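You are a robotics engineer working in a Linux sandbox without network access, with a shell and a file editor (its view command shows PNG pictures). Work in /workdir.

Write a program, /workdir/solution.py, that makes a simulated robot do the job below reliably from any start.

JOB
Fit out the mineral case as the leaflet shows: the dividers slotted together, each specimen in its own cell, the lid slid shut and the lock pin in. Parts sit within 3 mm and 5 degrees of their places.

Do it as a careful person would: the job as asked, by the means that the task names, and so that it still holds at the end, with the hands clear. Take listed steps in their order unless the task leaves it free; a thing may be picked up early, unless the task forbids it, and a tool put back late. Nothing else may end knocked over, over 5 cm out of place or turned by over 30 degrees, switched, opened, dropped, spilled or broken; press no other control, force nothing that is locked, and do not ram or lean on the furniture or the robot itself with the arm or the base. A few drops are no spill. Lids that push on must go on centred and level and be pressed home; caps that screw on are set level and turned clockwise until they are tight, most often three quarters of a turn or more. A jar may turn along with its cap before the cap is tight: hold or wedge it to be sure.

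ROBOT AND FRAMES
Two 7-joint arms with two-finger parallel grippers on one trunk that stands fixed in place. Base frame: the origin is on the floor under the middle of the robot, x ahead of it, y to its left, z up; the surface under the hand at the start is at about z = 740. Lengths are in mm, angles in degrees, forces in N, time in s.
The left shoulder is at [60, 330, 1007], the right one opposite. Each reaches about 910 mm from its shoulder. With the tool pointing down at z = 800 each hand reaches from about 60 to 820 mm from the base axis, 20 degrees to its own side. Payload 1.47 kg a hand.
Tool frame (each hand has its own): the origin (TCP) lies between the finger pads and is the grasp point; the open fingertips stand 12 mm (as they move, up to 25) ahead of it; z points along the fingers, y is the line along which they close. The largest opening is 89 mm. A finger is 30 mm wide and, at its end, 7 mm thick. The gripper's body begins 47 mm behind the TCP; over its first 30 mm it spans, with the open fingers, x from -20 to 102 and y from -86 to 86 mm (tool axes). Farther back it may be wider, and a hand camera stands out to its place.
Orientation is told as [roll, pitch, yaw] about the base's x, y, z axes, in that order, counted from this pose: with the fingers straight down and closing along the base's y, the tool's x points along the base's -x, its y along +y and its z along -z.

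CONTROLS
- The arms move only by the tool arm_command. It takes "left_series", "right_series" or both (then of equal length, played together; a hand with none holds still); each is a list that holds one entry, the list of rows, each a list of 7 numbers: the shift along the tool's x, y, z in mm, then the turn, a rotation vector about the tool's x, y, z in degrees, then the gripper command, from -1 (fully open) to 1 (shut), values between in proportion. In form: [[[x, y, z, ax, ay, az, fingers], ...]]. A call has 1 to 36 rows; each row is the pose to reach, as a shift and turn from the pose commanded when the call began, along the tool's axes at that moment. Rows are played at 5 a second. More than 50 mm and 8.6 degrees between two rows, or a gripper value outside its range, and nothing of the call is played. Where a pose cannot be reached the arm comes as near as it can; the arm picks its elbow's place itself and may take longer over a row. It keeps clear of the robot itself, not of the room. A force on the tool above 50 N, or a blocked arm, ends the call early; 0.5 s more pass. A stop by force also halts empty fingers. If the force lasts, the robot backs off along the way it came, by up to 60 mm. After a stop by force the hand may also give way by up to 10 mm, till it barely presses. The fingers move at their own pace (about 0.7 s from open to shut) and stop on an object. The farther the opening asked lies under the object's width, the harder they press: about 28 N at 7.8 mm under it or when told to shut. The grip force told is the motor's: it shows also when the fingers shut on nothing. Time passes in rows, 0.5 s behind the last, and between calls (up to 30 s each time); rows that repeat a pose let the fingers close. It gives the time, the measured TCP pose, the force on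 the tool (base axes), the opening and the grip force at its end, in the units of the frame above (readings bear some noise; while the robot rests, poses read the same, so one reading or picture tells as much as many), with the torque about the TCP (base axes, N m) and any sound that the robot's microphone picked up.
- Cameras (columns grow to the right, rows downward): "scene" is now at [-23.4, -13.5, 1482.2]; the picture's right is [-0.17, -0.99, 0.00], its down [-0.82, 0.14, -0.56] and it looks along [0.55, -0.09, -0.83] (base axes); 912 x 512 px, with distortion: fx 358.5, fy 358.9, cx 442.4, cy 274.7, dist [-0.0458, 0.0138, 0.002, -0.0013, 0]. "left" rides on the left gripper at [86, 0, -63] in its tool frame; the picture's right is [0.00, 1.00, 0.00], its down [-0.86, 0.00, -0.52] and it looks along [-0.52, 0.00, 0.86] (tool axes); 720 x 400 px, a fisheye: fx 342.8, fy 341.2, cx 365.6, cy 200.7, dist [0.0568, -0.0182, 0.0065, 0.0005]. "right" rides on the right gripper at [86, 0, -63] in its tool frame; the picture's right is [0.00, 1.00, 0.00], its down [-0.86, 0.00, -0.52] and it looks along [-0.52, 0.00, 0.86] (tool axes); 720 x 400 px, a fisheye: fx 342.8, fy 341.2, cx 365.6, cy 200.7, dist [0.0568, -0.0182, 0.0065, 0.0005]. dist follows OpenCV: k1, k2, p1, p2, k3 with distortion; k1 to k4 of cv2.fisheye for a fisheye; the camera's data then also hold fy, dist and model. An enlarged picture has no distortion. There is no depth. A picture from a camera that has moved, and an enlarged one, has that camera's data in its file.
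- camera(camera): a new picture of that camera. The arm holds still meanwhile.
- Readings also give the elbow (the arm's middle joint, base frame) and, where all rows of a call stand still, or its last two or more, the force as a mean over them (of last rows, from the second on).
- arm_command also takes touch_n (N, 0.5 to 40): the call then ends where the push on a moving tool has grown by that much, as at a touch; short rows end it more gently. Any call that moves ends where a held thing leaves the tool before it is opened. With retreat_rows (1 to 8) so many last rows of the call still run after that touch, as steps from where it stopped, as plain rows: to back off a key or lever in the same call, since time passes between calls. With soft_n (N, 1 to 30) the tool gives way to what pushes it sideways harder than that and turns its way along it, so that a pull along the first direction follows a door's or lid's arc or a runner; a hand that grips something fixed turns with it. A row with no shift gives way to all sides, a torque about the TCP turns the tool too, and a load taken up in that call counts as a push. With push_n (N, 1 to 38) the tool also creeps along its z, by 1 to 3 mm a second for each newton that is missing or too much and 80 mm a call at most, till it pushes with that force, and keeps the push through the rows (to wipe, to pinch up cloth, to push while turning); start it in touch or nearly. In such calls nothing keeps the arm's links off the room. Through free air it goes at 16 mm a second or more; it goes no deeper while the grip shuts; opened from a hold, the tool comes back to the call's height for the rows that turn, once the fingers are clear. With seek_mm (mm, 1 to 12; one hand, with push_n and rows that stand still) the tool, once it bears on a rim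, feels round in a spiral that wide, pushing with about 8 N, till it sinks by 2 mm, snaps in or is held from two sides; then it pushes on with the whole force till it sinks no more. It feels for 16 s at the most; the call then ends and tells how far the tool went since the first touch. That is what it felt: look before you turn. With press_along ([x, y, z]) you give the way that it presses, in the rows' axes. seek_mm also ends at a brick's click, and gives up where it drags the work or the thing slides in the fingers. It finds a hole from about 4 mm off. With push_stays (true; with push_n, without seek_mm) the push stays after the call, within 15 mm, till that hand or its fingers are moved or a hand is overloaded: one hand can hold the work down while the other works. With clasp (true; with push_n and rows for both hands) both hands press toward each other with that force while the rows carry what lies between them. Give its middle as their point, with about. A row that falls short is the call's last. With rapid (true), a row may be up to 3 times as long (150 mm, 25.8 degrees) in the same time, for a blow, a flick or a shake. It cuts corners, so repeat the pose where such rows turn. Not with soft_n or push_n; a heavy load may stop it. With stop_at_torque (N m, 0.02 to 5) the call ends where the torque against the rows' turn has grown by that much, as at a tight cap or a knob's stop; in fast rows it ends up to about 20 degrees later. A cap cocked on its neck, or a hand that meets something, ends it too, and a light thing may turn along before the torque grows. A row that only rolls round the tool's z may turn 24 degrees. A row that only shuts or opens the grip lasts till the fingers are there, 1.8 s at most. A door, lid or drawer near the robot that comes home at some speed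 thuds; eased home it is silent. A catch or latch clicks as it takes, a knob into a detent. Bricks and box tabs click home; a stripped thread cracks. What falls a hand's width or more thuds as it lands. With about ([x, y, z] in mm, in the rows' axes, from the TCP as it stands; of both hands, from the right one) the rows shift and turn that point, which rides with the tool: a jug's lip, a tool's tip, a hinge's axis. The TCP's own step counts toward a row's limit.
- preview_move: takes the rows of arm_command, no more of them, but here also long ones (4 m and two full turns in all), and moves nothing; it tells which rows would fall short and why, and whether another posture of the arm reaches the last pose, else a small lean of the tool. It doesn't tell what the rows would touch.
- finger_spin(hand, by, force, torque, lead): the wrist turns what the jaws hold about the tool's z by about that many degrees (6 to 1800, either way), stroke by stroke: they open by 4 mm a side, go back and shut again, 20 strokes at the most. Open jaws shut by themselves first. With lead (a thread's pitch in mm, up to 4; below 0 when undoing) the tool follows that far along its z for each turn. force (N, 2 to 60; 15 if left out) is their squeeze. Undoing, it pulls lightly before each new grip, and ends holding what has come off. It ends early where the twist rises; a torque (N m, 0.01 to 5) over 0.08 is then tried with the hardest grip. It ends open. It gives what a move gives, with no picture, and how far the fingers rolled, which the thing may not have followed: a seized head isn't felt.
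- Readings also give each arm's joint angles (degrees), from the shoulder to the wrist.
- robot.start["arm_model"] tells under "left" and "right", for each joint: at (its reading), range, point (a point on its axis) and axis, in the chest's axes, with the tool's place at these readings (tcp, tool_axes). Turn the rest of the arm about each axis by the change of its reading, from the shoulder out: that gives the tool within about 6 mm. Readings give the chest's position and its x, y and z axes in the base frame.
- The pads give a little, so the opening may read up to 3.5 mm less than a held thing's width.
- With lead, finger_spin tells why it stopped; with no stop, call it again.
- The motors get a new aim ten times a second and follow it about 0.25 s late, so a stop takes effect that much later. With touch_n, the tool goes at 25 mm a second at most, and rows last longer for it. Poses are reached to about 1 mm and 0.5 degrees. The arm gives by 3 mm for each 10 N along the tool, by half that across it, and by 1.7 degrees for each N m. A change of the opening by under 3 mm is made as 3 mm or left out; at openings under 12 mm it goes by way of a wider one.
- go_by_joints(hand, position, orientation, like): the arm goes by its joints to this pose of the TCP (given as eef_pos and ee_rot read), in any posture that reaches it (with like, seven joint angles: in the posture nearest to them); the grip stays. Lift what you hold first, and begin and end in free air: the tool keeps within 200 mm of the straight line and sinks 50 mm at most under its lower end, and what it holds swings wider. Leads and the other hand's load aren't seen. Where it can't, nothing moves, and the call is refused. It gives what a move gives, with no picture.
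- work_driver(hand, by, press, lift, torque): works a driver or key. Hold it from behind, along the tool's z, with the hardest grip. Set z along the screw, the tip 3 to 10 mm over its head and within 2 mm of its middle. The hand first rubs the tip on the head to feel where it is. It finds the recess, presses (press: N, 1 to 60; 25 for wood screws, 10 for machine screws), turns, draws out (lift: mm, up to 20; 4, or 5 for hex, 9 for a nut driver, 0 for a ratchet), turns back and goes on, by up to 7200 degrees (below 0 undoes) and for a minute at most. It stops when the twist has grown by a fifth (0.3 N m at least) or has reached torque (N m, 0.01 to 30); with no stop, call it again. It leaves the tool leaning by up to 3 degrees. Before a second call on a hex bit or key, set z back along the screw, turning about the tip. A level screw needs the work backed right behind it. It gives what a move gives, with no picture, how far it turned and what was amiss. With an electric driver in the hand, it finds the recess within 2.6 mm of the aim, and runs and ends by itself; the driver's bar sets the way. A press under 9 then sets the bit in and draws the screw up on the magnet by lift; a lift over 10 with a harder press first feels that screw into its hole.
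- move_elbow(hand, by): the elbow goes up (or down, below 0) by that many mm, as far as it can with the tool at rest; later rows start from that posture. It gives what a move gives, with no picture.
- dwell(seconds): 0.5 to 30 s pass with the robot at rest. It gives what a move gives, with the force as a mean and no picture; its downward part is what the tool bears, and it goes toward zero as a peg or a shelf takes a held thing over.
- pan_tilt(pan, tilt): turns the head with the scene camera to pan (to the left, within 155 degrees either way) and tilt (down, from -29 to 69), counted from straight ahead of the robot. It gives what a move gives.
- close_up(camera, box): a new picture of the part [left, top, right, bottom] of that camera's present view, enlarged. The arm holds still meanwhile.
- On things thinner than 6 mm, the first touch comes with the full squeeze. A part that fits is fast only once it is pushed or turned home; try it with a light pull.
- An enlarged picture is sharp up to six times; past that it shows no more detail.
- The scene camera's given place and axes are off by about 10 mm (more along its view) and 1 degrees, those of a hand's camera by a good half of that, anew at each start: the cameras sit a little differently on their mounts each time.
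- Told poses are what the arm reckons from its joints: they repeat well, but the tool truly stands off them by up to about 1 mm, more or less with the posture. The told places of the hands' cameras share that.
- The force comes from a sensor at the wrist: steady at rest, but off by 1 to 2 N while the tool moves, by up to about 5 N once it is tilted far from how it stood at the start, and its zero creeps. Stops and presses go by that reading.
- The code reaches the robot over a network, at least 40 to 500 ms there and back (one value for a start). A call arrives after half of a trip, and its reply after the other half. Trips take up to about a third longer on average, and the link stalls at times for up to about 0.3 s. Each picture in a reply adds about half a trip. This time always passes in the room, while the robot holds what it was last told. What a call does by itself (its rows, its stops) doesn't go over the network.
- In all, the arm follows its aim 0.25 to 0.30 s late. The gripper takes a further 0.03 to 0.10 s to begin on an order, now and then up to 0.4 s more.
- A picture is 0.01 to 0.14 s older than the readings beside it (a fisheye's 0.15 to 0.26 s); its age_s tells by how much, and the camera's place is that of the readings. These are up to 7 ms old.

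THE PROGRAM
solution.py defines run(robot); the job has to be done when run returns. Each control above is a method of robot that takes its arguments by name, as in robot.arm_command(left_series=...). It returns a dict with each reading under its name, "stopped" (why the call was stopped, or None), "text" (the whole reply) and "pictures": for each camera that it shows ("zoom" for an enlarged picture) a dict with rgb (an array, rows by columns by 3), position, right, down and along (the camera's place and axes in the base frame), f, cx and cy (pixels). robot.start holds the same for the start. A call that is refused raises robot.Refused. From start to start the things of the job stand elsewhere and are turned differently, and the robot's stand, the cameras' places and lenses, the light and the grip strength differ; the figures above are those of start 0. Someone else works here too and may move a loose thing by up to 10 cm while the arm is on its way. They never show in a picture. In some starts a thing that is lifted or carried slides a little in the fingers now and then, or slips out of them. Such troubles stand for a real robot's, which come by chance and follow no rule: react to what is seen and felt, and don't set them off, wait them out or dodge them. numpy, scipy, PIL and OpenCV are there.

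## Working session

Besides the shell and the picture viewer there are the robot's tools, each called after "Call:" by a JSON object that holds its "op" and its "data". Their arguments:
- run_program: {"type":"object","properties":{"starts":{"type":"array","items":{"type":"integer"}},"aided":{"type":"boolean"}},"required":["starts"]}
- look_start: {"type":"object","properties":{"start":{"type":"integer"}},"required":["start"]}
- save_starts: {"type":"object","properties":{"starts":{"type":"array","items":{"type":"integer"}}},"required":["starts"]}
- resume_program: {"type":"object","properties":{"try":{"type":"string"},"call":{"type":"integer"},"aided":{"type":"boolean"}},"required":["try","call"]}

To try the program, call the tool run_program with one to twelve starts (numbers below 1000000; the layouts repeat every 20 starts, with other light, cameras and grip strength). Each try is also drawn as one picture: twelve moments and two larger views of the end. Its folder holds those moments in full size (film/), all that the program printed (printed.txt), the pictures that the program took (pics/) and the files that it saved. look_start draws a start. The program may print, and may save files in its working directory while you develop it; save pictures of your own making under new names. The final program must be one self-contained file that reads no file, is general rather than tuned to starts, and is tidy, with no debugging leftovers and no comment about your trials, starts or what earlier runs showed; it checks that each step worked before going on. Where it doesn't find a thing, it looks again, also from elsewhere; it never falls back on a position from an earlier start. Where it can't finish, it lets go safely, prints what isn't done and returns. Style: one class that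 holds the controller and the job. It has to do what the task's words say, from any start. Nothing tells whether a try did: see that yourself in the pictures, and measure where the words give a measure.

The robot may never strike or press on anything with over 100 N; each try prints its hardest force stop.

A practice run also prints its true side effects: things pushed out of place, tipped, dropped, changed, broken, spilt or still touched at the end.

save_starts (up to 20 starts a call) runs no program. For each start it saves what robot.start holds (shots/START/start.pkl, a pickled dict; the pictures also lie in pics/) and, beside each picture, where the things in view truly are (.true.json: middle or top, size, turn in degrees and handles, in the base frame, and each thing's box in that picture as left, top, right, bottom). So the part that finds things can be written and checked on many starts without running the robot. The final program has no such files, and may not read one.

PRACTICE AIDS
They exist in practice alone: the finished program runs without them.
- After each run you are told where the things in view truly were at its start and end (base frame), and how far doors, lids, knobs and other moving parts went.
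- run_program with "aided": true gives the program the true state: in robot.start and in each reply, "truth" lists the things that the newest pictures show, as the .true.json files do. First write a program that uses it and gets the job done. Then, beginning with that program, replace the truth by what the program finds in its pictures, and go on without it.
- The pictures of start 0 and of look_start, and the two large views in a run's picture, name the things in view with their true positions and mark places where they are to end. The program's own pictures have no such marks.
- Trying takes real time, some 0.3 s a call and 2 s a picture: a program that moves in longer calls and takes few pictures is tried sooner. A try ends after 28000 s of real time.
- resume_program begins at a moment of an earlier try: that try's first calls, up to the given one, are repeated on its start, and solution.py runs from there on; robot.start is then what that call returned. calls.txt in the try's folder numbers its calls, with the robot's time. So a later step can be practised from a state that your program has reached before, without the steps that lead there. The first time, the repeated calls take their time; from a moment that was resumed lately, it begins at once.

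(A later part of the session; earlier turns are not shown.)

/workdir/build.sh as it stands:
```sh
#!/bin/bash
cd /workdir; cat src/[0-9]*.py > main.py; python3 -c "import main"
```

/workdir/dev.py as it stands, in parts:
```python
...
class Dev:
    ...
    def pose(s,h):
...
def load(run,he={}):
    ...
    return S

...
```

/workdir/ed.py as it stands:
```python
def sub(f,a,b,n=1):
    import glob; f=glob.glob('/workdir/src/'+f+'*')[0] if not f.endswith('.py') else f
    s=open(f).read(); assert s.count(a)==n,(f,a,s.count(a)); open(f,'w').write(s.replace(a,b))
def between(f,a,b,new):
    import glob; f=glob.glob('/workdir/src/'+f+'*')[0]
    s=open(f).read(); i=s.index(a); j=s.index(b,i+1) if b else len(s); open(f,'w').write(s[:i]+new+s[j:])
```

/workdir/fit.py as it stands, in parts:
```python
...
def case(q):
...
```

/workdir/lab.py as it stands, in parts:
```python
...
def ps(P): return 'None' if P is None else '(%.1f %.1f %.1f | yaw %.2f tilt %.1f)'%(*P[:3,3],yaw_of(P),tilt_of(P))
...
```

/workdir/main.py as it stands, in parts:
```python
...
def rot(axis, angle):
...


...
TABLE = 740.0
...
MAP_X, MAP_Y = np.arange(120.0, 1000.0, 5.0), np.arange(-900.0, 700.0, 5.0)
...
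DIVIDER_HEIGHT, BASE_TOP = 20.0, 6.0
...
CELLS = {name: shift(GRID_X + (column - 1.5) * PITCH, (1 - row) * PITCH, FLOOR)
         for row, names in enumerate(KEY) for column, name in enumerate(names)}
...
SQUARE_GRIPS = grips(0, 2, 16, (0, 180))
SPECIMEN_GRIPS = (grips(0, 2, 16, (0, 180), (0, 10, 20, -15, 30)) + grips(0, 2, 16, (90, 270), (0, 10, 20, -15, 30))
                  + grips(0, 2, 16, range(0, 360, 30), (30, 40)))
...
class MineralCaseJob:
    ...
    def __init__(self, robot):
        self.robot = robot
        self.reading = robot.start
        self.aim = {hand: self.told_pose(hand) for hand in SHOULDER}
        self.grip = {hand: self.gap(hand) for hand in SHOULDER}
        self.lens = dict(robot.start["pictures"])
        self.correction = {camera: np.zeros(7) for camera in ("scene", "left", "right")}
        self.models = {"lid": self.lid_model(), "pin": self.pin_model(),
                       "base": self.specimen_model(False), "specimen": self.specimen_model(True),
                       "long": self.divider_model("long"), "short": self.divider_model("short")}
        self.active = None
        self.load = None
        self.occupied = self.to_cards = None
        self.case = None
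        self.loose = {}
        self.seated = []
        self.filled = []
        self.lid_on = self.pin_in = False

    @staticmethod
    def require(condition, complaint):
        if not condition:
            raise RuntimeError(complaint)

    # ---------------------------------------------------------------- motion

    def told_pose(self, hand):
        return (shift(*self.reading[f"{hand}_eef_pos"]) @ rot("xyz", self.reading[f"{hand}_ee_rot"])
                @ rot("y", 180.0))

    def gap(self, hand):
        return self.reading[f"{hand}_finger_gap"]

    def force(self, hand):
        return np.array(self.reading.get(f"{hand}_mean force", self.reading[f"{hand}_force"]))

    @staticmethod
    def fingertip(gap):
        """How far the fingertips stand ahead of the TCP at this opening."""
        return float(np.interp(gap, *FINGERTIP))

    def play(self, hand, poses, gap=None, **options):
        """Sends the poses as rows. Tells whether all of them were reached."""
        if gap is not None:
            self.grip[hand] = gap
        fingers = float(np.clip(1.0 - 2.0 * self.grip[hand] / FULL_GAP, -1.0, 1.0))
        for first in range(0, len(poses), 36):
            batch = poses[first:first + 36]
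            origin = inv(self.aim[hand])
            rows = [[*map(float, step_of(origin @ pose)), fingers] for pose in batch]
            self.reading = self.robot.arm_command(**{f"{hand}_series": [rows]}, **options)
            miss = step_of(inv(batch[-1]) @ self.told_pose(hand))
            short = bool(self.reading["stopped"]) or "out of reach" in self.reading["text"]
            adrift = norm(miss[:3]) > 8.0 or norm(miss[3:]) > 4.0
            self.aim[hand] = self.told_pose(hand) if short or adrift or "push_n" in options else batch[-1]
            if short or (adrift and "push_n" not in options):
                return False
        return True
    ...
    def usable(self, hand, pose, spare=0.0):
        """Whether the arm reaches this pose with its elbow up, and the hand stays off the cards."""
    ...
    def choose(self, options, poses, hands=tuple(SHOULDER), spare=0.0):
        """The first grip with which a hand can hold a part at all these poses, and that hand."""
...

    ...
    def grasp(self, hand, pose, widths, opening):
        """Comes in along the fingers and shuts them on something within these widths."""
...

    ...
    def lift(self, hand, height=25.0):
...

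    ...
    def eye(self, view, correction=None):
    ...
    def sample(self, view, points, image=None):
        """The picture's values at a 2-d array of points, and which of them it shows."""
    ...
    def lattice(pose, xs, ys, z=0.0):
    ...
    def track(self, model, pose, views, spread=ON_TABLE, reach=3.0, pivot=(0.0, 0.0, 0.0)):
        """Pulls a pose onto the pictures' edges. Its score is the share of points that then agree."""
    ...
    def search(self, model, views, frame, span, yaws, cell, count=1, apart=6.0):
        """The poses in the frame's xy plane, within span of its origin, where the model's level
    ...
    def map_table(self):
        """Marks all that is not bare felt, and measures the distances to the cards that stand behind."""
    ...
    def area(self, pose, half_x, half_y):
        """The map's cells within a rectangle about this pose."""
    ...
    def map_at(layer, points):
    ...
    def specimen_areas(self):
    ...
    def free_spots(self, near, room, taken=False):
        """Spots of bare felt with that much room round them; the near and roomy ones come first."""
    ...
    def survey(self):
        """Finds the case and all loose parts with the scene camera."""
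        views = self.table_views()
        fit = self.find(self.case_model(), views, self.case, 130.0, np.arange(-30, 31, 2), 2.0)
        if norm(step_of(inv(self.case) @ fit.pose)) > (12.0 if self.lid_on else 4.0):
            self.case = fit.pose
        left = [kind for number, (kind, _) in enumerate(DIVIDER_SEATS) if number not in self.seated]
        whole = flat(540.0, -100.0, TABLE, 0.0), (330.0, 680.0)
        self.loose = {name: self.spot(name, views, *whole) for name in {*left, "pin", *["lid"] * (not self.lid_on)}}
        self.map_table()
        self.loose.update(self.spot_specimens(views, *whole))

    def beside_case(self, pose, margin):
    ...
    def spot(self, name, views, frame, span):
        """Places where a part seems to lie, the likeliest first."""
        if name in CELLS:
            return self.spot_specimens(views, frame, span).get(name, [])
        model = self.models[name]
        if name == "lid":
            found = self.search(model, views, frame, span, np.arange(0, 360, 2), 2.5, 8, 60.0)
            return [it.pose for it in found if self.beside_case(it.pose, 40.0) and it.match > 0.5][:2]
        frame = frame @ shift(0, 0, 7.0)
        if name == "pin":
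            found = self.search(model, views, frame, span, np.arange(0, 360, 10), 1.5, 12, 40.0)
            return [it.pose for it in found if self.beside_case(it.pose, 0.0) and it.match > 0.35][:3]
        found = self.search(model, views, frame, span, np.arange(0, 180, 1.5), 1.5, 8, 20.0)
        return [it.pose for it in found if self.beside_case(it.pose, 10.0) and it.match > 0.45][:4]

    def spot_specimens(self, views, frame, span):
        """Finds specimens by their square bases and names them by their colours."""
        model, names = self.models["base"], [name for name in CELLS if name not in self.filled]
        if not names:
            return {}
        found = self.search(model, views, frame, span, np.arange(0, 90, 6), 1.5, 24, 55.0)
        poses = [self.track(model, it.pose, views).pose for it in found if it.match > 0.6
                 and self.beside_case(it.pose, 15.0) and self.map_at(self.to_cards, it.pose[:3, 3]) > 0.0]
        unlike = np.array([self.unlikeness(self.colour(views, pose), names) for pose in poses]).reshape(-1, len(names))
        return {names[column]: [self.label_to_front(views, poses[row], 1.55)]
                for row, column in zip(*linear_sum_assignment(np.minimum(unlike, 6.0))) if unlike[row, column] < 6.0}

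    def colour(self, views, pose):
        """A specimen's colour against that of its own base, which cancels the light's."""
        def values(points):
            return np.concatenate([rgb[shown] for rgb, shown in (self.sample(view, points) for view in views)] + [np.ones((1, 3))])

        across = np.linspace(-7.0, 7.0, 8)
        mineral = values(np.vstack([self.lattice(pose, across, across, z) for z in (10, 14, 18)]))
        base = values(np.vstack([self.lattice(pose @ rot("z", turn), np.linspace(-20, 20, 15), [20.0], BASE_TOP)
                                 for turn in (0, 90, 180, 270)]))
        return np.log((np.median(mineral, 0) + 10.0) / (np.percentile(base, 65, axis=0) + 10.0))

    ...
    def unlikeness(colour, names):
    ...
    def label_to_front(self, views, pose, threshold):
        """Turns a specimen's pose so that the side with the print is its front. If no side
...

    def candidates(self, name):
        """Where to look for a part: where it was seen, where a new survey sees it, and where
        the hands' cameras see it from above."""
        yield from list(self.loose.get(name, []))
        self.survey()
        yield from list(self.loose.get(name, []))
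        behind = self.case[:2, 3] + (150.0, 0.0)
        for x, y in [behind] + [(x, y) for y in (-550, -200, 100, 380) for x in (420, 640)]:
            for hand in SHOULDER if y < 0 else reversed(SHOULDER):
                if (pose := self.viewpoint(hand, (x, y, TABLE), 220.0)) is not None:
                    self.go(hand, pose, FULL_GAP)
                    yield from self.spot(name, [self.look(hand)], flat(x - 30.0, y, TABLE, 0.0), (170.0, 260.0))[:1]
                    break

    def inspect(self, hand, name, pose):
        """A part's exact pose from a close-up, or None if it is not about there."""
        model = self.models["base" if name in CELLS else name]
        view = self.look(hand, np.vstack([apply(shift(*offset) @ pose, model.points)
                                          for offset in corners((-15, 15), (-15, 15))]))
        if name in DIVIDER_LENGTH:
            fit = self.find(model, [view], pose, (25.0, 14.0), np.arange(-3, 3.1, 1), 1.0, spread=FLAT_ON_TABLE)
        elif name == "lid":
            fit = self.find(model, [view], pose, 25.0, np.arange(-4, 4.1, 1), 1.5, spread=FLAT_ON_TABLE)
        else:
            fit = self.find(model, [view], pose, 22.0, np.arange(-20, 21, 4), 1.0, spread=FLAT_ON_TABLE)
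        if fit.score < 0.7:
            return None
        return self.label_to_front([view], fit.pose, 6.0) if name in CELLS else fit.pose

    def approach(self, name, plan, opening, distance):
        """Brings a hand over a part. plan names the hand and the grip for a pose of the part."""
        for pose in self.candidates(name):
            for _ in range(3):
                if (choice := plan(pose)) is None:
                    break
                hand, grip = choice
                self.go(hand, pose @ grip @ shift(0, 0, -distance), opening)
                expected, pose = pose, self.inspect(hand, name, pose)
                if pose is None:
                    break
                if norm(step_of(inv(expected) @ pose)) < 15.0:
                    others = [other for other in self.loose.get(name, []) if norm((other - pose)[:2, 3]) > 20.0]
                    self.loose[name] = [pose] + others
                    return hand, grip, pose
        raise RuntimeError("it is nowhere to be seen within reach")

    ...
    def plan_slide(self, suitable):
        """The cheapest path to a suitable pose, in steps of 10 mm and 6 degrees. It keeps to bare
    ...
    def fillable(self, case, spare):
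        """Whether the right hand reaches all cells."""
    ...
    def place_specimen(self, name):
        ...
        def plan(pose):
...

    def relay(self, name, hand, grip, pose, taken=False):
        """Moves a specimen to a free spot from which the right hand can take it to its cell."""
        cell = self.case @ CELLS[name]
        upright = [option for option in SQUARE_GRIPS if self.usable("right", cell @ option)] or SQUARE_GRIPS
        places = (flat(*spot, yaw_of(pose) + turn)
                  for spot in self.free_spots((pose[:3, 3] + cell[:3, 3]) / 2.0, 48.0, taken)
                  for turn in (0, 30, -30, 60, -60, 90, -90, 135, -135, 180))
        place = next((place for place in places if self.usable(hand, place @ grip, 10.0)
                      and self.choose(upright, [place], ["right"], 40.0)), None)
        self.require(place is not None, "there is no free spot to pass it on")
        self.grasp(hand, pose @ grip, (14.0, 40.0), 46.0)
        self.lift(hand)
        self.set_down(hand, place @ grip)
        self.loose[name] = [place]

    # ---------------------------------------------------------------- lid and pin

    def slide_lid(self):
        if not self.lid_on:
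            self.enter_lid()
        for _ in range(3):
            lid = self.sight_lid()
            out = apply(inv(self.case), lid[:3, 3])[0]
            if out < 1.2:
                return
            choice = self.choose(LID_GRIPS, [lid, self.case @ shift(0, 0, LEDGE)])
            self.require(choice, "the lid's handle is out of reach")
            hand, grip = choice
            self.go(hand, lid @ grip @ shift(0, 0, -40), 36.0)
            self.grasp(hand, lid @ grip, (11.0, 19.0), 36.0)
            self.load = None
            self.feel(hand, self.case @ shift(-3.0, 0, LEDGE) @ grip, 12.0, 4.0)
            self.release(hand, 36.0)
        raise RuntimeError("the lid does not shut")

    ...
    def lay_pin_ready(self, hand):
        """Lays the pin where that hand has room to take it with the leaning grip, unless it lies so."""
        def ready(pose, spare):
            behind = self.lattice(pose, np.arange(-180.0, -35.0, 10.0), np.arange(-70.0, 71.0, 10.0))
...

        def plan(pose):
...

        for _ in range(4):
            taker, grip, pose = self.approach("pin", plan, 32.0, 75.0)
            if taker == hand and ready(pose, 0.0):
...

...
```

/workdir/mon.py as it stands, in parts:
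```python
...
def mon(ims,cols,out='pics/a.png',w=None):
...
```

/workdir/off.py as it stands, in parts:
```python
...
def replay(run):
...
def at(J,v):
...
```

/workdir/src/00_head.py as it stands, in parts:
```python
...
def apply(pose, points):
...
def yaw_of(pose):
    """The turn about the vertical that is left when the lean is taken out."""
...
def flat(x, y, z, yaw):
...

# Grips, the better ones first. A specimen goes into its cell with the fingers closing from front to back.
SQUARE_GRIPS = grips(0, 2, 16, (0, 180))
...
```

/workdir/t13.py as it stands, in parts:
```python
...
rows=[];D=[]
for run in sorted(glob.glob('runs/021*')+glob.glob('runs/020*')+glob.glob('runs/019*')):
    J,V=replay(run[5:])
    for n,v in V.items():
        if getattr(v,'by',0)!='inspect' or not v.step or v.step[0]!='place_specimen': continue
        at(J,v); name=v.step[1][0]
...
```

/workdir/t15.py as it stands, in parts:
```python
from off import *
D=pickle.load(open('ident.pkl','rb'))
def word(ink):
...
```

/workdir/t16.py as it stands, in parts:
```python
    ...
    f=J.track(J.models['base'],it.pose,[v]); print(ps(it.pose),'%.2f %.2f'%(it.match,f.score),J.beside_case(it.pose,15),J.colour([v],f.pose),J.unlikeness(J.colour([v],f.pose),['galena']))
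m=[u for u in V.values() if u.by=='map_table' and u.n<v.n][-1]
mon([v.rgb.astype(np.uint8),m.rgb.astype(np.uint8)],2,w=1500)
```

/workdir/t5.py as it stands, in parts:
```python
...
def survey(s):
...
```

View /workdir/pics/a.png

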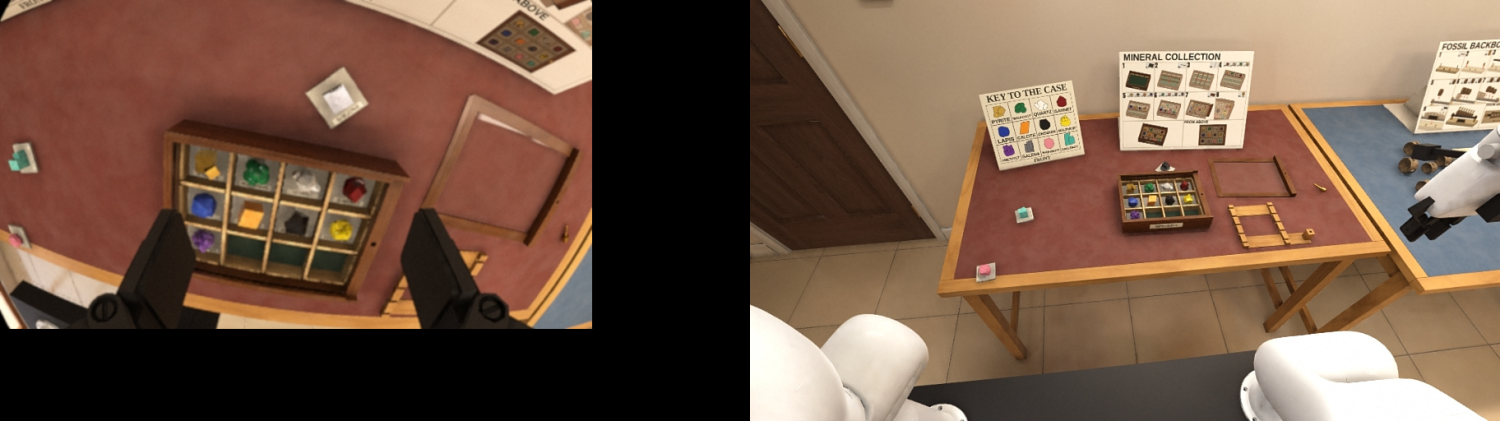

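```bash
cd /workdir; cat > p1.py <<'E'
from ed import *
sub('00','''# Grips, the better ones first.''','''# The labels' capitals are 30 units wide, but for these.
LETTER_WIDTHS = {"I": 16, "M": 39, "P": 25, "S": 23, **dict.fromkeys("GHOQ", 32), **dict.fromkeys("ELT", 28)}

# Grips, the better ones first.''')
sub('10','''        self.active = None
''','''        self.words = {name: self.word_shape(self.printed(name)) for name in CELLS}
        self.active = None
''')
sub('60','''        self.loose.update(self.spot_specimens(views, *whole))''','''        self.loose.update(self.spot_specimens([name for name in CELLS if name not in self.filled], views, *whole))''')
sub('60','''self.spot_specimens(views, frame, span).get(name, [])''','''self.spot_specimens([name], views, frame, span).get(name, [])''')
between('60','    def spot_specimens','    def colour','''    def spot_specimens(self, names, views, frame, span):
        """Finds specimens by their square bases and shares these names out among them by their colours."""
        model = self.models["base"]
        known = [poses[0] for name, poses in self.loose.items() if name in CELLS and name not in names and poses]
        found = [it for it in self.search(model, views, frame, span, np.arange(0, 90, 6), 1.5, 24, 55.0)
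                 if it.match > 0.6 and self.beside_case(it.pose, 15.0) and self.map_at(self.to_cards, it.pose[:3, 3])
                 and all(norm((it.pose - other)[:2, 3]) > 20.0 for other in known)]
        if not (found and names):
            return {}
        poses = [self.track(model, it.pose, views).pose for it in found]
        unlike = np.array([self.unlikeness(self.colour(views, pose), names) for pose in poses])
        cost = np.minimum(unlike, 6.0) + 0.05 * unlike - [[it.match] for it in found]
        return {names[column]: [self.label_to_front(views, poses[row], 1.55)]
                for row, column in zip(*linear_sum_assignment(cost))}

''')
sub('60','''    def candidates(self, name):''','''    @staticmethod
    def printed(name):
        """A name as ink, much as its label bears it."""
        letters = []
        for letter in name.upper():
            glyph = cv2.putText(np.zeros((60, 60), np.uint8), letter, (5, 45), cv2.FONT_HERSHEY_TRIPLEX, 1.5, 255, 2)
            left, _, width, _ = cv2.boundingRect(glyph)
            letters.append(cv2.resize(glyph[:, left - 1:left + width + 1], (LETTER_WIDTHS.get(letter, 30), 60)))
        return np.hstack(letters) / np.float32(255.0)

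    @staticmethod
    def word_shape(ink):
        """A word's pattern of ink, whatever its size, as a unit vector."""
        left, top, width, height = cv2.boundingRect((ink > 0.55).astype(np.uint8))
        ink = ink[top:top + max(height, 1), left:left + max(width, 1)]
        ink = cv2.GaussianBlur(cv2.resize(ink, (128, 16), interpolation=cv2.INTER_AREA), (0, 0), 1.5, sigmaY=1.0)
        ink = (ink - ink.mean(1, keepdims=True)).ravel()
        return ink / (norm(ink) + 1e-6)

    def read_label(self, view, pose):
        """The name on a specimen's label, or None if it cannot be read, and its pose with the label in front."""
        strip = self.lattice(np.eye(4), np.arange(-18.4, 18.4, 0.2), np.arange(-16.6, -21.5, -0.2), BASE_TOP + 0.5)
        best = 0.55, None, self.label_to_front([view], pose, 6.0)
        for side in (pose @ rot("z", turn) for turn in (0, 90, 180, 270)):
            grey = self.sample(view, apply(side, strip))[0].mean(-1) + 1.0
            ink = 1.0 - grey / cv2.morphologyEx(grey, cv2.MORPH_CLOSE, np.ones((1, 25), np.uint8))
            shape = self.word_shape(ink / max(np.percentile(ink, 97), 0.1))
            best = max(best, *((shape @ word, name, side) for name, word in self.words.items()), key=lambda it: it[0])
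        return best[1:]

    def candidates(self, name):''')
sub('60','''        return self.label_to_front([view], fit.pose, 6.0) if name in CELLS else fit.pose
''','''        read, pose = self.read_label(view, fit.pose) if name in CELLS else (None, fit.pose)
        if read in (None, name):
            return pose
        self.loose[name], self.loose[read] = self.loose.get(read, []), [pose]
        return next((other for other in self.loose[name] if norm((other - pose)[:2, 3]) > 20.0), None)
''')
sub('60','''        """A part's exact pose from a close-up, or None if it is not about there."""''','''        """A part's exact pose from a close-up, or None if it is not about there. If a specimen's label
        bears another name, the two have been mistaken for each other, and the other's place is returned."""''')
sub('60','''            for _ in range(3):
                if (choice''','''            for _ in range(4):
                if (choice''')
E
python3 p1.py; ./build.sh; cat > t17.py <<'E'
from off import *
import glob
D=pickle.load(open('ident.pkl','rb')); bad=0; last=None
for d in D:
    if d['run']!=last: J,V=replay(d['run'][5:]); last=d['run']
    v=at(J,V[d['n']]); nm,P=J.read_label(v,d['pose']@rot('z',90))
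    if nm!=d['true'].rstrip('?') or norm(P-d['pose'])>.1: print(d['run'],d['n'],d['true'],nm,round(norm(P-d['pose']),1),d['eye'])
J,V=replay('021_start36')
v=[v for v in V.values() if v.by=='inspect' and v.step[0]=='place_specimen'][0]; at(J,v); print(ps(J.case),ps(J.loose['pyrite'][0]))
m=[u for u in V.values() if u.by=='map_table' and u.n<v.n][-1]; J.look=lambda *a:m; J.map_table()
bl=np.any([J.occupied|J.area(J.case,130,100),*J.specimen_areas().values()],0)
rgb=J.sample(m,J.lattice(np.eye(4),MAP_X,MAP_Y,TABLE))[0]; im=rgb.copy(); im[bl]=im[bl]*.5+(0,0,120)
sp=J.free_spots(J.case[:3,3],48)
for p in sp: im[int((p[1]-MAP_Y[0])/5),int((p[0]-MAP_X[0])/5)]=(0,255,0)
im=cv2.resize(im.transpose(1,0,2)[::-1,::-1].clip(0,255).astype(np.uint8),None,fx=4,fy=4,interpolation=0); mon([im],1)
E
python3 t17.py;  W=170 ./lg 021_start36 "place_specimen" 24
```

```text
runs/019_start3 460 quartz None 0.0 [ -3.84  86.23 165.77]
runs/019_start3 559 quartz None 0.0 [ -4.58  87.03 167.01]
runs/021_start29 328 amethyst None 0.0 [ -2.88  89.48 166.55]
(544.4 -113.8 740.0 | yaw -179.03 tilt 0.0) (456.0 483.0 740.0 | yaw -43.27 tilt 0.0)
   ===== place_specimen ('pyrite',) after call 133 real 348
#134 t236.4  right=13 -> [398.2, -330.0, 1000.0] [0.1, 0.1, 180.0] F[-0.3, -0.4, -0.1]  gap 14.0  
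#135 t237.9 go_by_joints hand=right position=[250.0, -560.0, 1050.0] -> [248.9, -560.7, 1050.6] [-0.2, 0.2, 180.0] F[-0.3, -0.9, -0.2]  gap 14.0  
#136 camera scene
#137 t241.1 go_by_joints hand=left position=[400.0, 330.0, 1000.0] -> [399.8, 330.4, 999.9] [0.1, -0.1, 180.0] F[0.0, -0.2, 0.3]  gap 88.8  
#138 t245.6  left=19 -> [458.0, 485.2, 842.4] [0.0, 0.0, -43.0] F[-0.1, -0.2, 0.6]  gap 46.5  
#140 close_up left
   find inspect (454.6 481.8 740.4 | yaw -43.17 tilt 0.0) moved [-0.2 -1.9  0.4  0.   0.   0.1] score 1.00/129
   TROUBLE there is no free spot to pass it on
#141 t248.8  left=3 -> [458.0, 485.1, 842.6] [0.1, 0.0, -43.2] F[-0.2, -0.2, 0.5]  gap 54.5  
#142 t250.5  left=5 -> [457.8, 484.7, 902.9] [0.1, 0.0, -43.2] F[0.0, -0.2, 0.4]  gap 54.5  
#143 t254.8  left=18 -> [399.2, 329.7, 1000.0] [-0.4, 0.3, 179.6] F[0.0, -0.5, 0.3]  gap 54.5  
#144 t257.9 go_by_joints hand=left position=[200.0, 640.0, 1050.0] -> [200.6, 639.6, 1049.8] [0.0, 0.2, -120.2] F[-0.1, -0.4, 0.3]  gap 54.5  
#145 close_up scene
#146 close_up scene
#147 close_up scene
#148 close_up scene
#149 close_up scene
#150 close_up scene
   find survey (543.8 -114.0 740.0 | yaw -179.28 tilt 0.0) moved [ 0.6  0.2  0.   0.   0.  -0.2] score 0.90/1410
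#151 camera scene
   SURVEY (544.4 -113.8 740.0 | yaw -179.03 tilt 0.0) {'lid': [[695.0, -372.0]], 'pin': [[542.0, -522.0]], 'quartz': [[664.0, 373.0]], 'galena': [[470.0, 293.0]], 'amazon
#152 camera scene
#153 t268.3 go_by_joints hand=left position=[400.0, 330.0, 1000.0] -> [400.6, 328.9, 999.3] [0.0, 0.1, 180.0] F[-0.3, -0.2, 0.4]  gap 54.5  
```

View /workdir/pics/a.png

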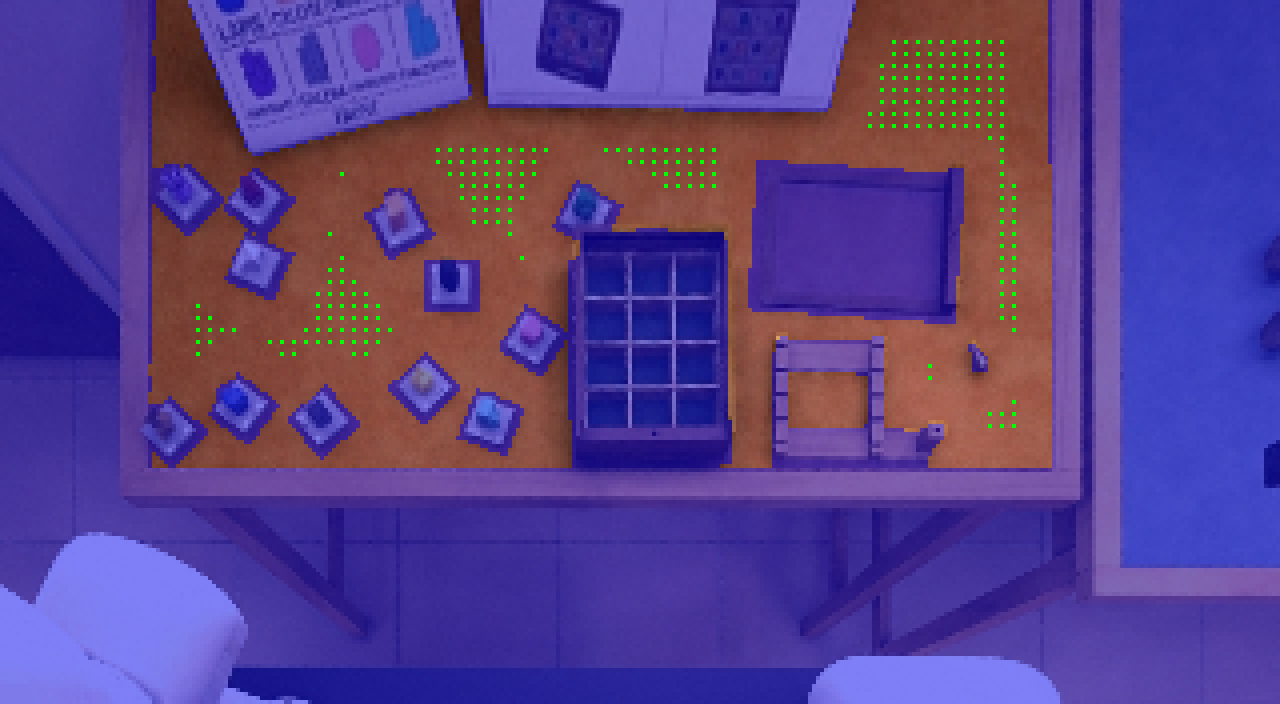

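```bash
cd /workdir; cat t9.py t10.py
```

```text
from t5 import *
R=pickle.load(open('survey.pkl','rb'))
def surveyed(s):
    J,V,T=survey(s); J.correction['scene']=R[s]['corr']; J.case=R[s]['case']
    J.table_views=lambda: V[1:7]; J.look=lambda *a: V[0]
    J.survey(); return J,V,T
if __name__=='__main__':
  ims=[];S={}
  for s in map(int,sys.argv[1].split(',')) if len(sys.argv)>1 else range(20):
    t=time.time(); J,V,T=surveyed(s); t=time.time()-t; bad=[]
    for a in T:
        n=a['name'].split()[0]
        if 'specimen' in a['name']:
            if not J.loose.get(n): bad.append(n+' missing')
            elif norm(J.loose[n][0][:2,3]-a['centre'][:2])>20: bad.append(n+' WRONG')
            elif abs(wrap(yaw_of(J.loose[n][0])-a['yaw']))>15: bad.append(n+' yaw')
    dv={k:[min(((round(norm(p[:2,3]-a['centre'][:2])),a['name'][0]) for a in T if 'divider' in a['name'])) for p in J.loose[k]] for k in('long','short')}
    print(s,'%.0fs'%t,len([n for n in J.loose if n in CELLS]),bad,' '.join('%s%d'%(b,a) for a,b in dv['long']),'|',' '.join('%s%d'%(b,a) for a,b in dv['short']),len(J.loose['lid']),len(J.loose['pin']),J.fillable(J.case,0),J.closable(J.case,0) if J.loose['lid'] else None)
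    S[s]={k:getattr(J,k) for k in('case','loose','occupied','to_cards')}
    im=J.sample(V[0],J.lattice(np.eye(4),MAP_X,MAP_Y,TABLE))[0]; im[J.occupied]=im[J.occupied]*0.5+(0,0,110); im[J.to_cards==0]+=(0,80,0)
    for k,p in enumerate(J.loose['pin']): cv2.circle(im,(int((p[0,3]-120)/5),int((p[1,3]+900)/5)),7-2*k,(255,255,0) if k==0 else (0,255,255),1)
    for p in J.loose['lid'][:1]: q=apply(p,(114,0,0)); cv2.circle(im,(int((q[0]-120)/5),int((q[1]+900)/5)),3,(0,255,0),-1)
    ims.append(cv2.resize(im.clip(0,255).astype(np.uint8).transpose(1,0,2)[::-1,::-1],None,fx=1.25,fy=1.25))
  mon(ims,4); pickle.dump(S,open('state.pkl','wb'))
from t5 import *
S=pickle.load(open('state.pkl','rb')); ims=[]
for s in range(20):
    J,V,T=survey(s); vars(J).update(S[s]); out=[]
    im=np.stack([J.occupied*90,(J.to_cards==0)*120,J.occupied*90],-1).astype(np.uint8).copy()
    def px(P,pts): return ((apply(P,pts)[:,:2]-(120,-900))/5).astype(np.int32)
    def slide(pred,col):
        if pred(J.case,0): return
        t=time.time()
        try: path=J.plan_slide(pred)
        except RuntimeError as e: out.append(str(e)); return
        swept=np.any([J.area(p,135,105) for p in path[2:]],0)
        out.append((pred.__name__,ps(J.case),ps(path[-1]),len(path),'%.0fs'%(time.time()-t),[n for n,a in J.specimen_areas().items() if (a&swept&~J.area(J.case,140,110)).any()]))
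        for p in path[::3]+path[-1:]: cv2.polylines(im,[px(p,CASE_OUTLINE[[0,1,3,2]])],True,col)
        J.occupied=J.occupied&~J.area(J.case,170,140)|J.area(path[-1],125,95); J.case=path[-1]
    slide(J.fillable,(255,255,0))
    k=''
    for n,cell in CELLS.items():
        if not J.loose.get(n): k+='?'; continue
        P=J.loose[n][0]; c=J.choose(SQUARE_GRIPS,[P,J.case@cell],['right']) or J.choose(SQUARE_GRIPS,[P,J.case@cell],['left'])
        r=J.choose(SPECIMEN_GRIPS,[P]); k+=c[0][0].upper() if c else 'X' if r is None else r[0][0] if tilt_of(r[1])<1 and abs(r[1][1,1])>.9 else str(int(tilt_of(r[1])/10+.01))
    for n,a in J.specimen_areas().items(): J.occupied=J.occupied&~(ndimage.binary_dilation(a,iterations=4)&(J.to_cards>0)); del J.loose[n]
    slide(J.closable,(0,255,255))
    cv2.polylines(im,[px(J.case@shift(240,0,0),CASE_OUTLINE[[0,1,3,2]])],True,(255,255,255))
    print(s,k,*out); ims.append(im.transpose(1,0,2)[::-1,::-1])
mon(ims,5)
```

```bash
cd /workdir; cat > p2.py <<'E'
from ed import *
between('80','    def relay(','    # ------','''    def relay(self, name, hand, grip, pose, taken=False):
        """Moves a specimen to a free spot from which the right hand can take it to its cell.
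        If there is none, it moves another one away from such a spot instead."""
        cell = self.case @ CELLS[name]
        upright = [option for option in SQUARE_GRIPS if self.usable("right", cell @ option)] or SQUARE_GRIPS

        def first_suitable(spots, spare):
            places = (flat(*spot, yaw_of(pose) + turn) for spot in spots
                      for turn in (0, 30, -30, 60, -60, 90, -90, 135, -135, 180))
            return next((place for place in places if self.usable(hand, place @ grip, 10.0)
                         and self.choose(upright, [place], ["right"], spare)), None)

        for room, spare in ((48.0, 40.0), (42.0, 10.0)):
            place = first_suitable(self.free_spots((pose[:3, 3] + cell[:3, 3]) / 2.0, room, taken), spare)
            if place is not None:
                self.grasp(hand, pose @ grip, (14.0, 40.0), 46.0)
                self.lift(hand)
                self.set_down(hand, place @ grip)
                self.loose[name] = [place]
                return
        others = [other for other in self.specimen_areas() if hand == "left" and other != name
                  and first_suitable([self.loose[other][0][:3, 3]], 30.0) is not None]
        self.require(others, "there is no free spot to pass it on")
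        other = min(others, key=lambda other: self.loose[other][0][1, 3])
        self.relay(other, *self.approach(other, lambda it: self.choose(SPECIMEN_GRIPS, [it], ["right"]), 46.0, 65.0))

''')
sub('80','''        for _ in range(3):
            hand, grip, pose = self.approach(name, plan''','''        for _ in range(4):
            hand, grip, pose = self.approach(name, plan''')
E
python3 p2.py; ./build.sh; cat > t18.py <<'E'
from t5 import *
S=pickle.load(open('state.pkl','rb'))
for s in range(20):
    J,V,T=survey(s); vars(J).update(S[s]); out=[]
    if not J.fillable(J.case,0):
        path=J.plan_slide(J.fillable); J.occupied=J.occupied&~J.area(J.case,170,140)|J.area(path[-1],125,95); J.case=path[-1]
    ev=[]
    J.grasp=J.lift=lambda *a:None
    def approach(n,plan,*a):
        P=J.loose[n][0]; c=plan(P); J.require(c,'unreach'); J.cur=n; return (*c,P)
    J.approach=approach
    def clear(n): J.occupied=J.occupied&~(ndimage.binary_dilation(J.specimen_areas()[n],iterations=3)&(J.to_cards>0)&~np.any([ndimage.binary_dilation(a,iterations=1) for k,a in J.specimen_areas().items() if k!=n]+[J.area(J.case,130,100)],0)&(MAP_X>MAP_X[np.argmin(J.occupied.all(0))]))
    def set_down(h,P): clear(J.cur); ev.append(h[0]+':'+J.cur[:3])
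    J.set_down=set_down
    class Done(Exception): pass
    def pick(h,g,P): clear(J.cur); del J.loose[J.cur]; ev.append(h[0].upper()); raise Done
    J.pick_specimen=pick; t=time.time()
    for n in CELLS:
        if not J.loose.get(n): ev.append('?'); continue
        try: J.place_specimen(n)
        except Done: pass
        except RuntimeError as e: ev.append('!!%s %s'%(n,e))
    print(s,' '.join(ev),'%.0fs'%(time.time()-t))
E
python3 t18.py
```

```text
0 l:pyr R L L L R R R R R L R R 0s
1 l:pyr R R l:qua R r:gar R r:lap R L R R L r:gal R L R 1s
2 L R R l:gar R L L l:obs R l:sul R R L R r:ama R 0s
3 L R R R R R R R R L R R 0s
4 R R R R R R L R L R R R 0s
5 L L L R R R R R R ? R R 0s
6 L R R R R R R R R L L ? 0s
7 L l:mal R R l:gar R R R R R R R R R 0s
8 L L l:qua R R R L R R R R R R 0s
9 R L R R R R R l:sul R L r:gal R R R 0s
10 l:pyr R l:mal R R R R r:cal R R l:sul R l:ame R R R R 0s
11 L R R R R R R l:sul R L R R R 0s
12 R l:mal R R R R R R R R l:gal R R L 0s
13 l:pyr R R l:qua R r:gar R R R l:obs R R l:ame R R L L 0s
14 l:pyr R R l:qua R R R l:cal R R R l:ame R ? R l:ama R 0s
15 L L R R R R R R L R R R 0s
16 l:pyr R ? L L l:lap R L L R L L R R 1s
17 L R R R R R L l:sul R R R R R 0s
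18 L R R R R R l:obs R R R R R R 0s
19 L L R R R R L R L R R L 0s
```

```bash
cd /workdir; cat > t19.py <<'E'
from off import *
import glob
ims=[]
for run in sorted(glob.glob('runs/021*')):
    J,V=replay(run[5:])
    vs=[v for v in V.values() if v.by=='sight_lid']
    if vs: print(run,[v.n for v in vs]); v=at(J,vs[0]); ims.append(v.rgb.astype(np.uint8))
mon(ims[:6],2,w=1440)
E
python3 t19.py; W=200 ./lg 021_start29 "slide_lid" 50
```

```text
runs/021_start24 [443, 457]
runs/021_start26 [511, 527, 541, 564]
runs/021_start29 [451, 467, 483, 499, 519]
runs/021_start31 [488, 502, 534, 566, 598, 630]
runs/021_start32 [545, 559]
runs/021_start33 [580, 594, 652]
runs/021_start35 [474, 488]
   ===== slide_lid () after call 424 real 1040
#425 t696.1  right=12 -> [547.6, -594.4, 919.1] [-0.5, -0.1, -175.7] F[0.0, 0.3, 0.1]  gap 36.4  
#427 close_up right
   find inspect (537.5 -478.9 739.9 | yaw -86.77 tilt 0.0) moved [-1.1  0.1 -0.1  0.   0.  -0.8] score 0.89/351
#428 t698.4  right=1 -> [543.5, -594.6, 921.2] [0.1, -0.2, -176.8] F[-0.1, 0.4, -0.3]  gap 36.4  
#430 close_up right
   find inspect (537.7 -479.0 739.8 | yaw -86.76 tilt 0.0) moved [ 0.1  0.2 -0.   0.   0.   0. ] score 0.91/351
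#431 t701.6  right=5 -> [542.8, -594.1, 795.4] [0.0, 0.0, -176.7] F[-0.1, 0.5, -0.5]  gap 36.4  
#432 t703.7  right=7 touch_n=5.0 -> [543.2, -593.8, 770.6] [0.0, 0.0, -176.8] F[-0.1, 0.4, 0.0]  gap 36.4  
   feel grasp left 0.0
#433 t705.3  right=3 -> [543.3, -593.8, 770.8] [0.0, 0.1, -176.8] F[0.2, 0.5, 0.3]  gap 16.0  
#434 t706.7  right=4 -> [542.8, -594.2, 795.9] [0.2, 0.1, -176.8] F[0.0, 0.4, -1.6]  gap 16.0  
#435 t708.6  right=6 -> [471.7, -580.0, 842.7] [1.4, -0.2, -179.8] F[0.0, 0.4, -1.2]  gap 16.0  
#437 camera right
   held lid [ 1.2 -1.7  0.6  0.   0.   0. ]
#438 t712.0  right=4 -> [473.7, -578.2, 821.9] [1.6, 0.3, 179.7] F[-0.2, 0.3, -1.0]  gap 16.0  
#439 t714.0  right=7 touch_n=6.0 -> [473.0, -562.2, 823.2] [1.7, 0.3, -179.7] F[0.3, -5.2, -0.9] T[-0.17, 0.0, 0.44] gap 16.0  
   feel enter_lid left 0.0
#440 t715.3  right=3 touch_n=6.0 -> [473.6, -562.1, 815.5] [1.5, 0.2, -179.6] F[0.0, -5.3, 0.3] T[0.03, 0.07, 0.51] gap 16.4  
   feel enter_lid left 0.0
#441 t716.9  right=5 touch_n=6.0 -> [473.4, -547.0, 814.0] [1.1, 0.1, -179.1] F[-0.8, -3.0, -0.6] T[-0.14, 0.01, 0.52] gap 16.0  
   feel enter_lid left 0.0
#442 t718.5  right=5 touch_n=6.0 -> [472.7, -529.4, 813.4] [0.8, 0.3, -179.6] F[-0.7, -2.5, -0.9] T[-0.13, 0.01, 0.46] gap 16.0  
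   feel enter_lid left 0.0
#443 t720.8  right=8 touch_n=6.0 -> [473.9, -499.3, 813.4] [0.3, 0.3, -179.1] F[-1.0, -2.4, -1.2] T[-0.17, -0.02, 0.53] gap 16.4  
   feel enter_lid left 0.0
#444 t723.1  right=8 touch_n=6.0 -> [473.7, -469.7, 811.9] [0.1, 0.3, -179.2] F[-1.7, -3.5, -1.2] T[-0.2, 0.02, 0.61] gap 16.4  
   feel enter_lid left 0.0
#445 t729.8  right=30 touch_n=6.0 -> [473.1, -350.6, 811.6] [0.0, 0.2, -179.5] F[-1.4, -4.4, -0.2] T[-0.12, 0.0, 0.47] gap 16.0  
   feel enter_lid left 0.0
#446 t732.0  right=8 touch_n=8.0 -> [473.2, -331.5, 811.5] [0.0, 0.2, -179.3] F[-1.9, -5.7, 0.1] T[-0.09, 0.03, 0.57] gap 16.4  
   feel enter_lid left 0.0
#447 t734.2  right=3 -> [473.3, -331.4, 811.3] [0.0, 0.2, -178.9] F[0.0, 0.3, -0.1]  gap 36.4  
#448 t735.9  right=5 -> [473.5, -329.6, 871.9] [0.0, 0.2, 179.8] F[-0.1, 0.4, -0.5]  gap 36.4  
#449 t738.9  right=12 -> [472.0, -303.4, 942.1] [-0.3, -0.1, 90.0] F[0.1, 0.5, 0.1]  gap 88.7  
#451 camera right
   find sight_lid (467.0 -226.2 738.5 | yaw -89.66 tilt 0.0) moved [ 8.  -5.7 -1.5  0.   0.   0.4] score 0.24/250
   TROUBLE the case is not where it was
#452 t741.6  right=3 -> [471.8, -303.6, 941.9] [-0.3, 0.0, 90.0] F[-0.1, 0.4, 0.0]  gap 88.7  
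#453 t743.2  right=5 -> [471.3, -303.3, 1001.6] [-0.3, -0.1, 89.9] F[0.0, 0.4, -0.4]  gap 88.7  
#454 t746.2  right=12 -> [399.0, -329.5, 1000.3] [0.1, 0.0, -180.0] F[0.2, 0.4, -0.2]  gap 88.7  
#455 t748.4 go_by_joints hand=right position=[250.0, -560.0, 1050.0] -> [251.0, -559.4, 1050.4] [0.3, 0.1, 179.9] F[-0.1, 0.7, -0.1]  gap 88.7  
#456 close_up scene
#457 close_up scene
#458 close_up scene
#459 close_up scene
#460 close_up scene
#461 close_up scene
   find survey (469.1 -106.6 740.0 | yaw -122.47 tilt 0.0) moved [-111.6   -3.6    0.     0.     0.   -32.4] score 0.56/641
#462 camera scene
```

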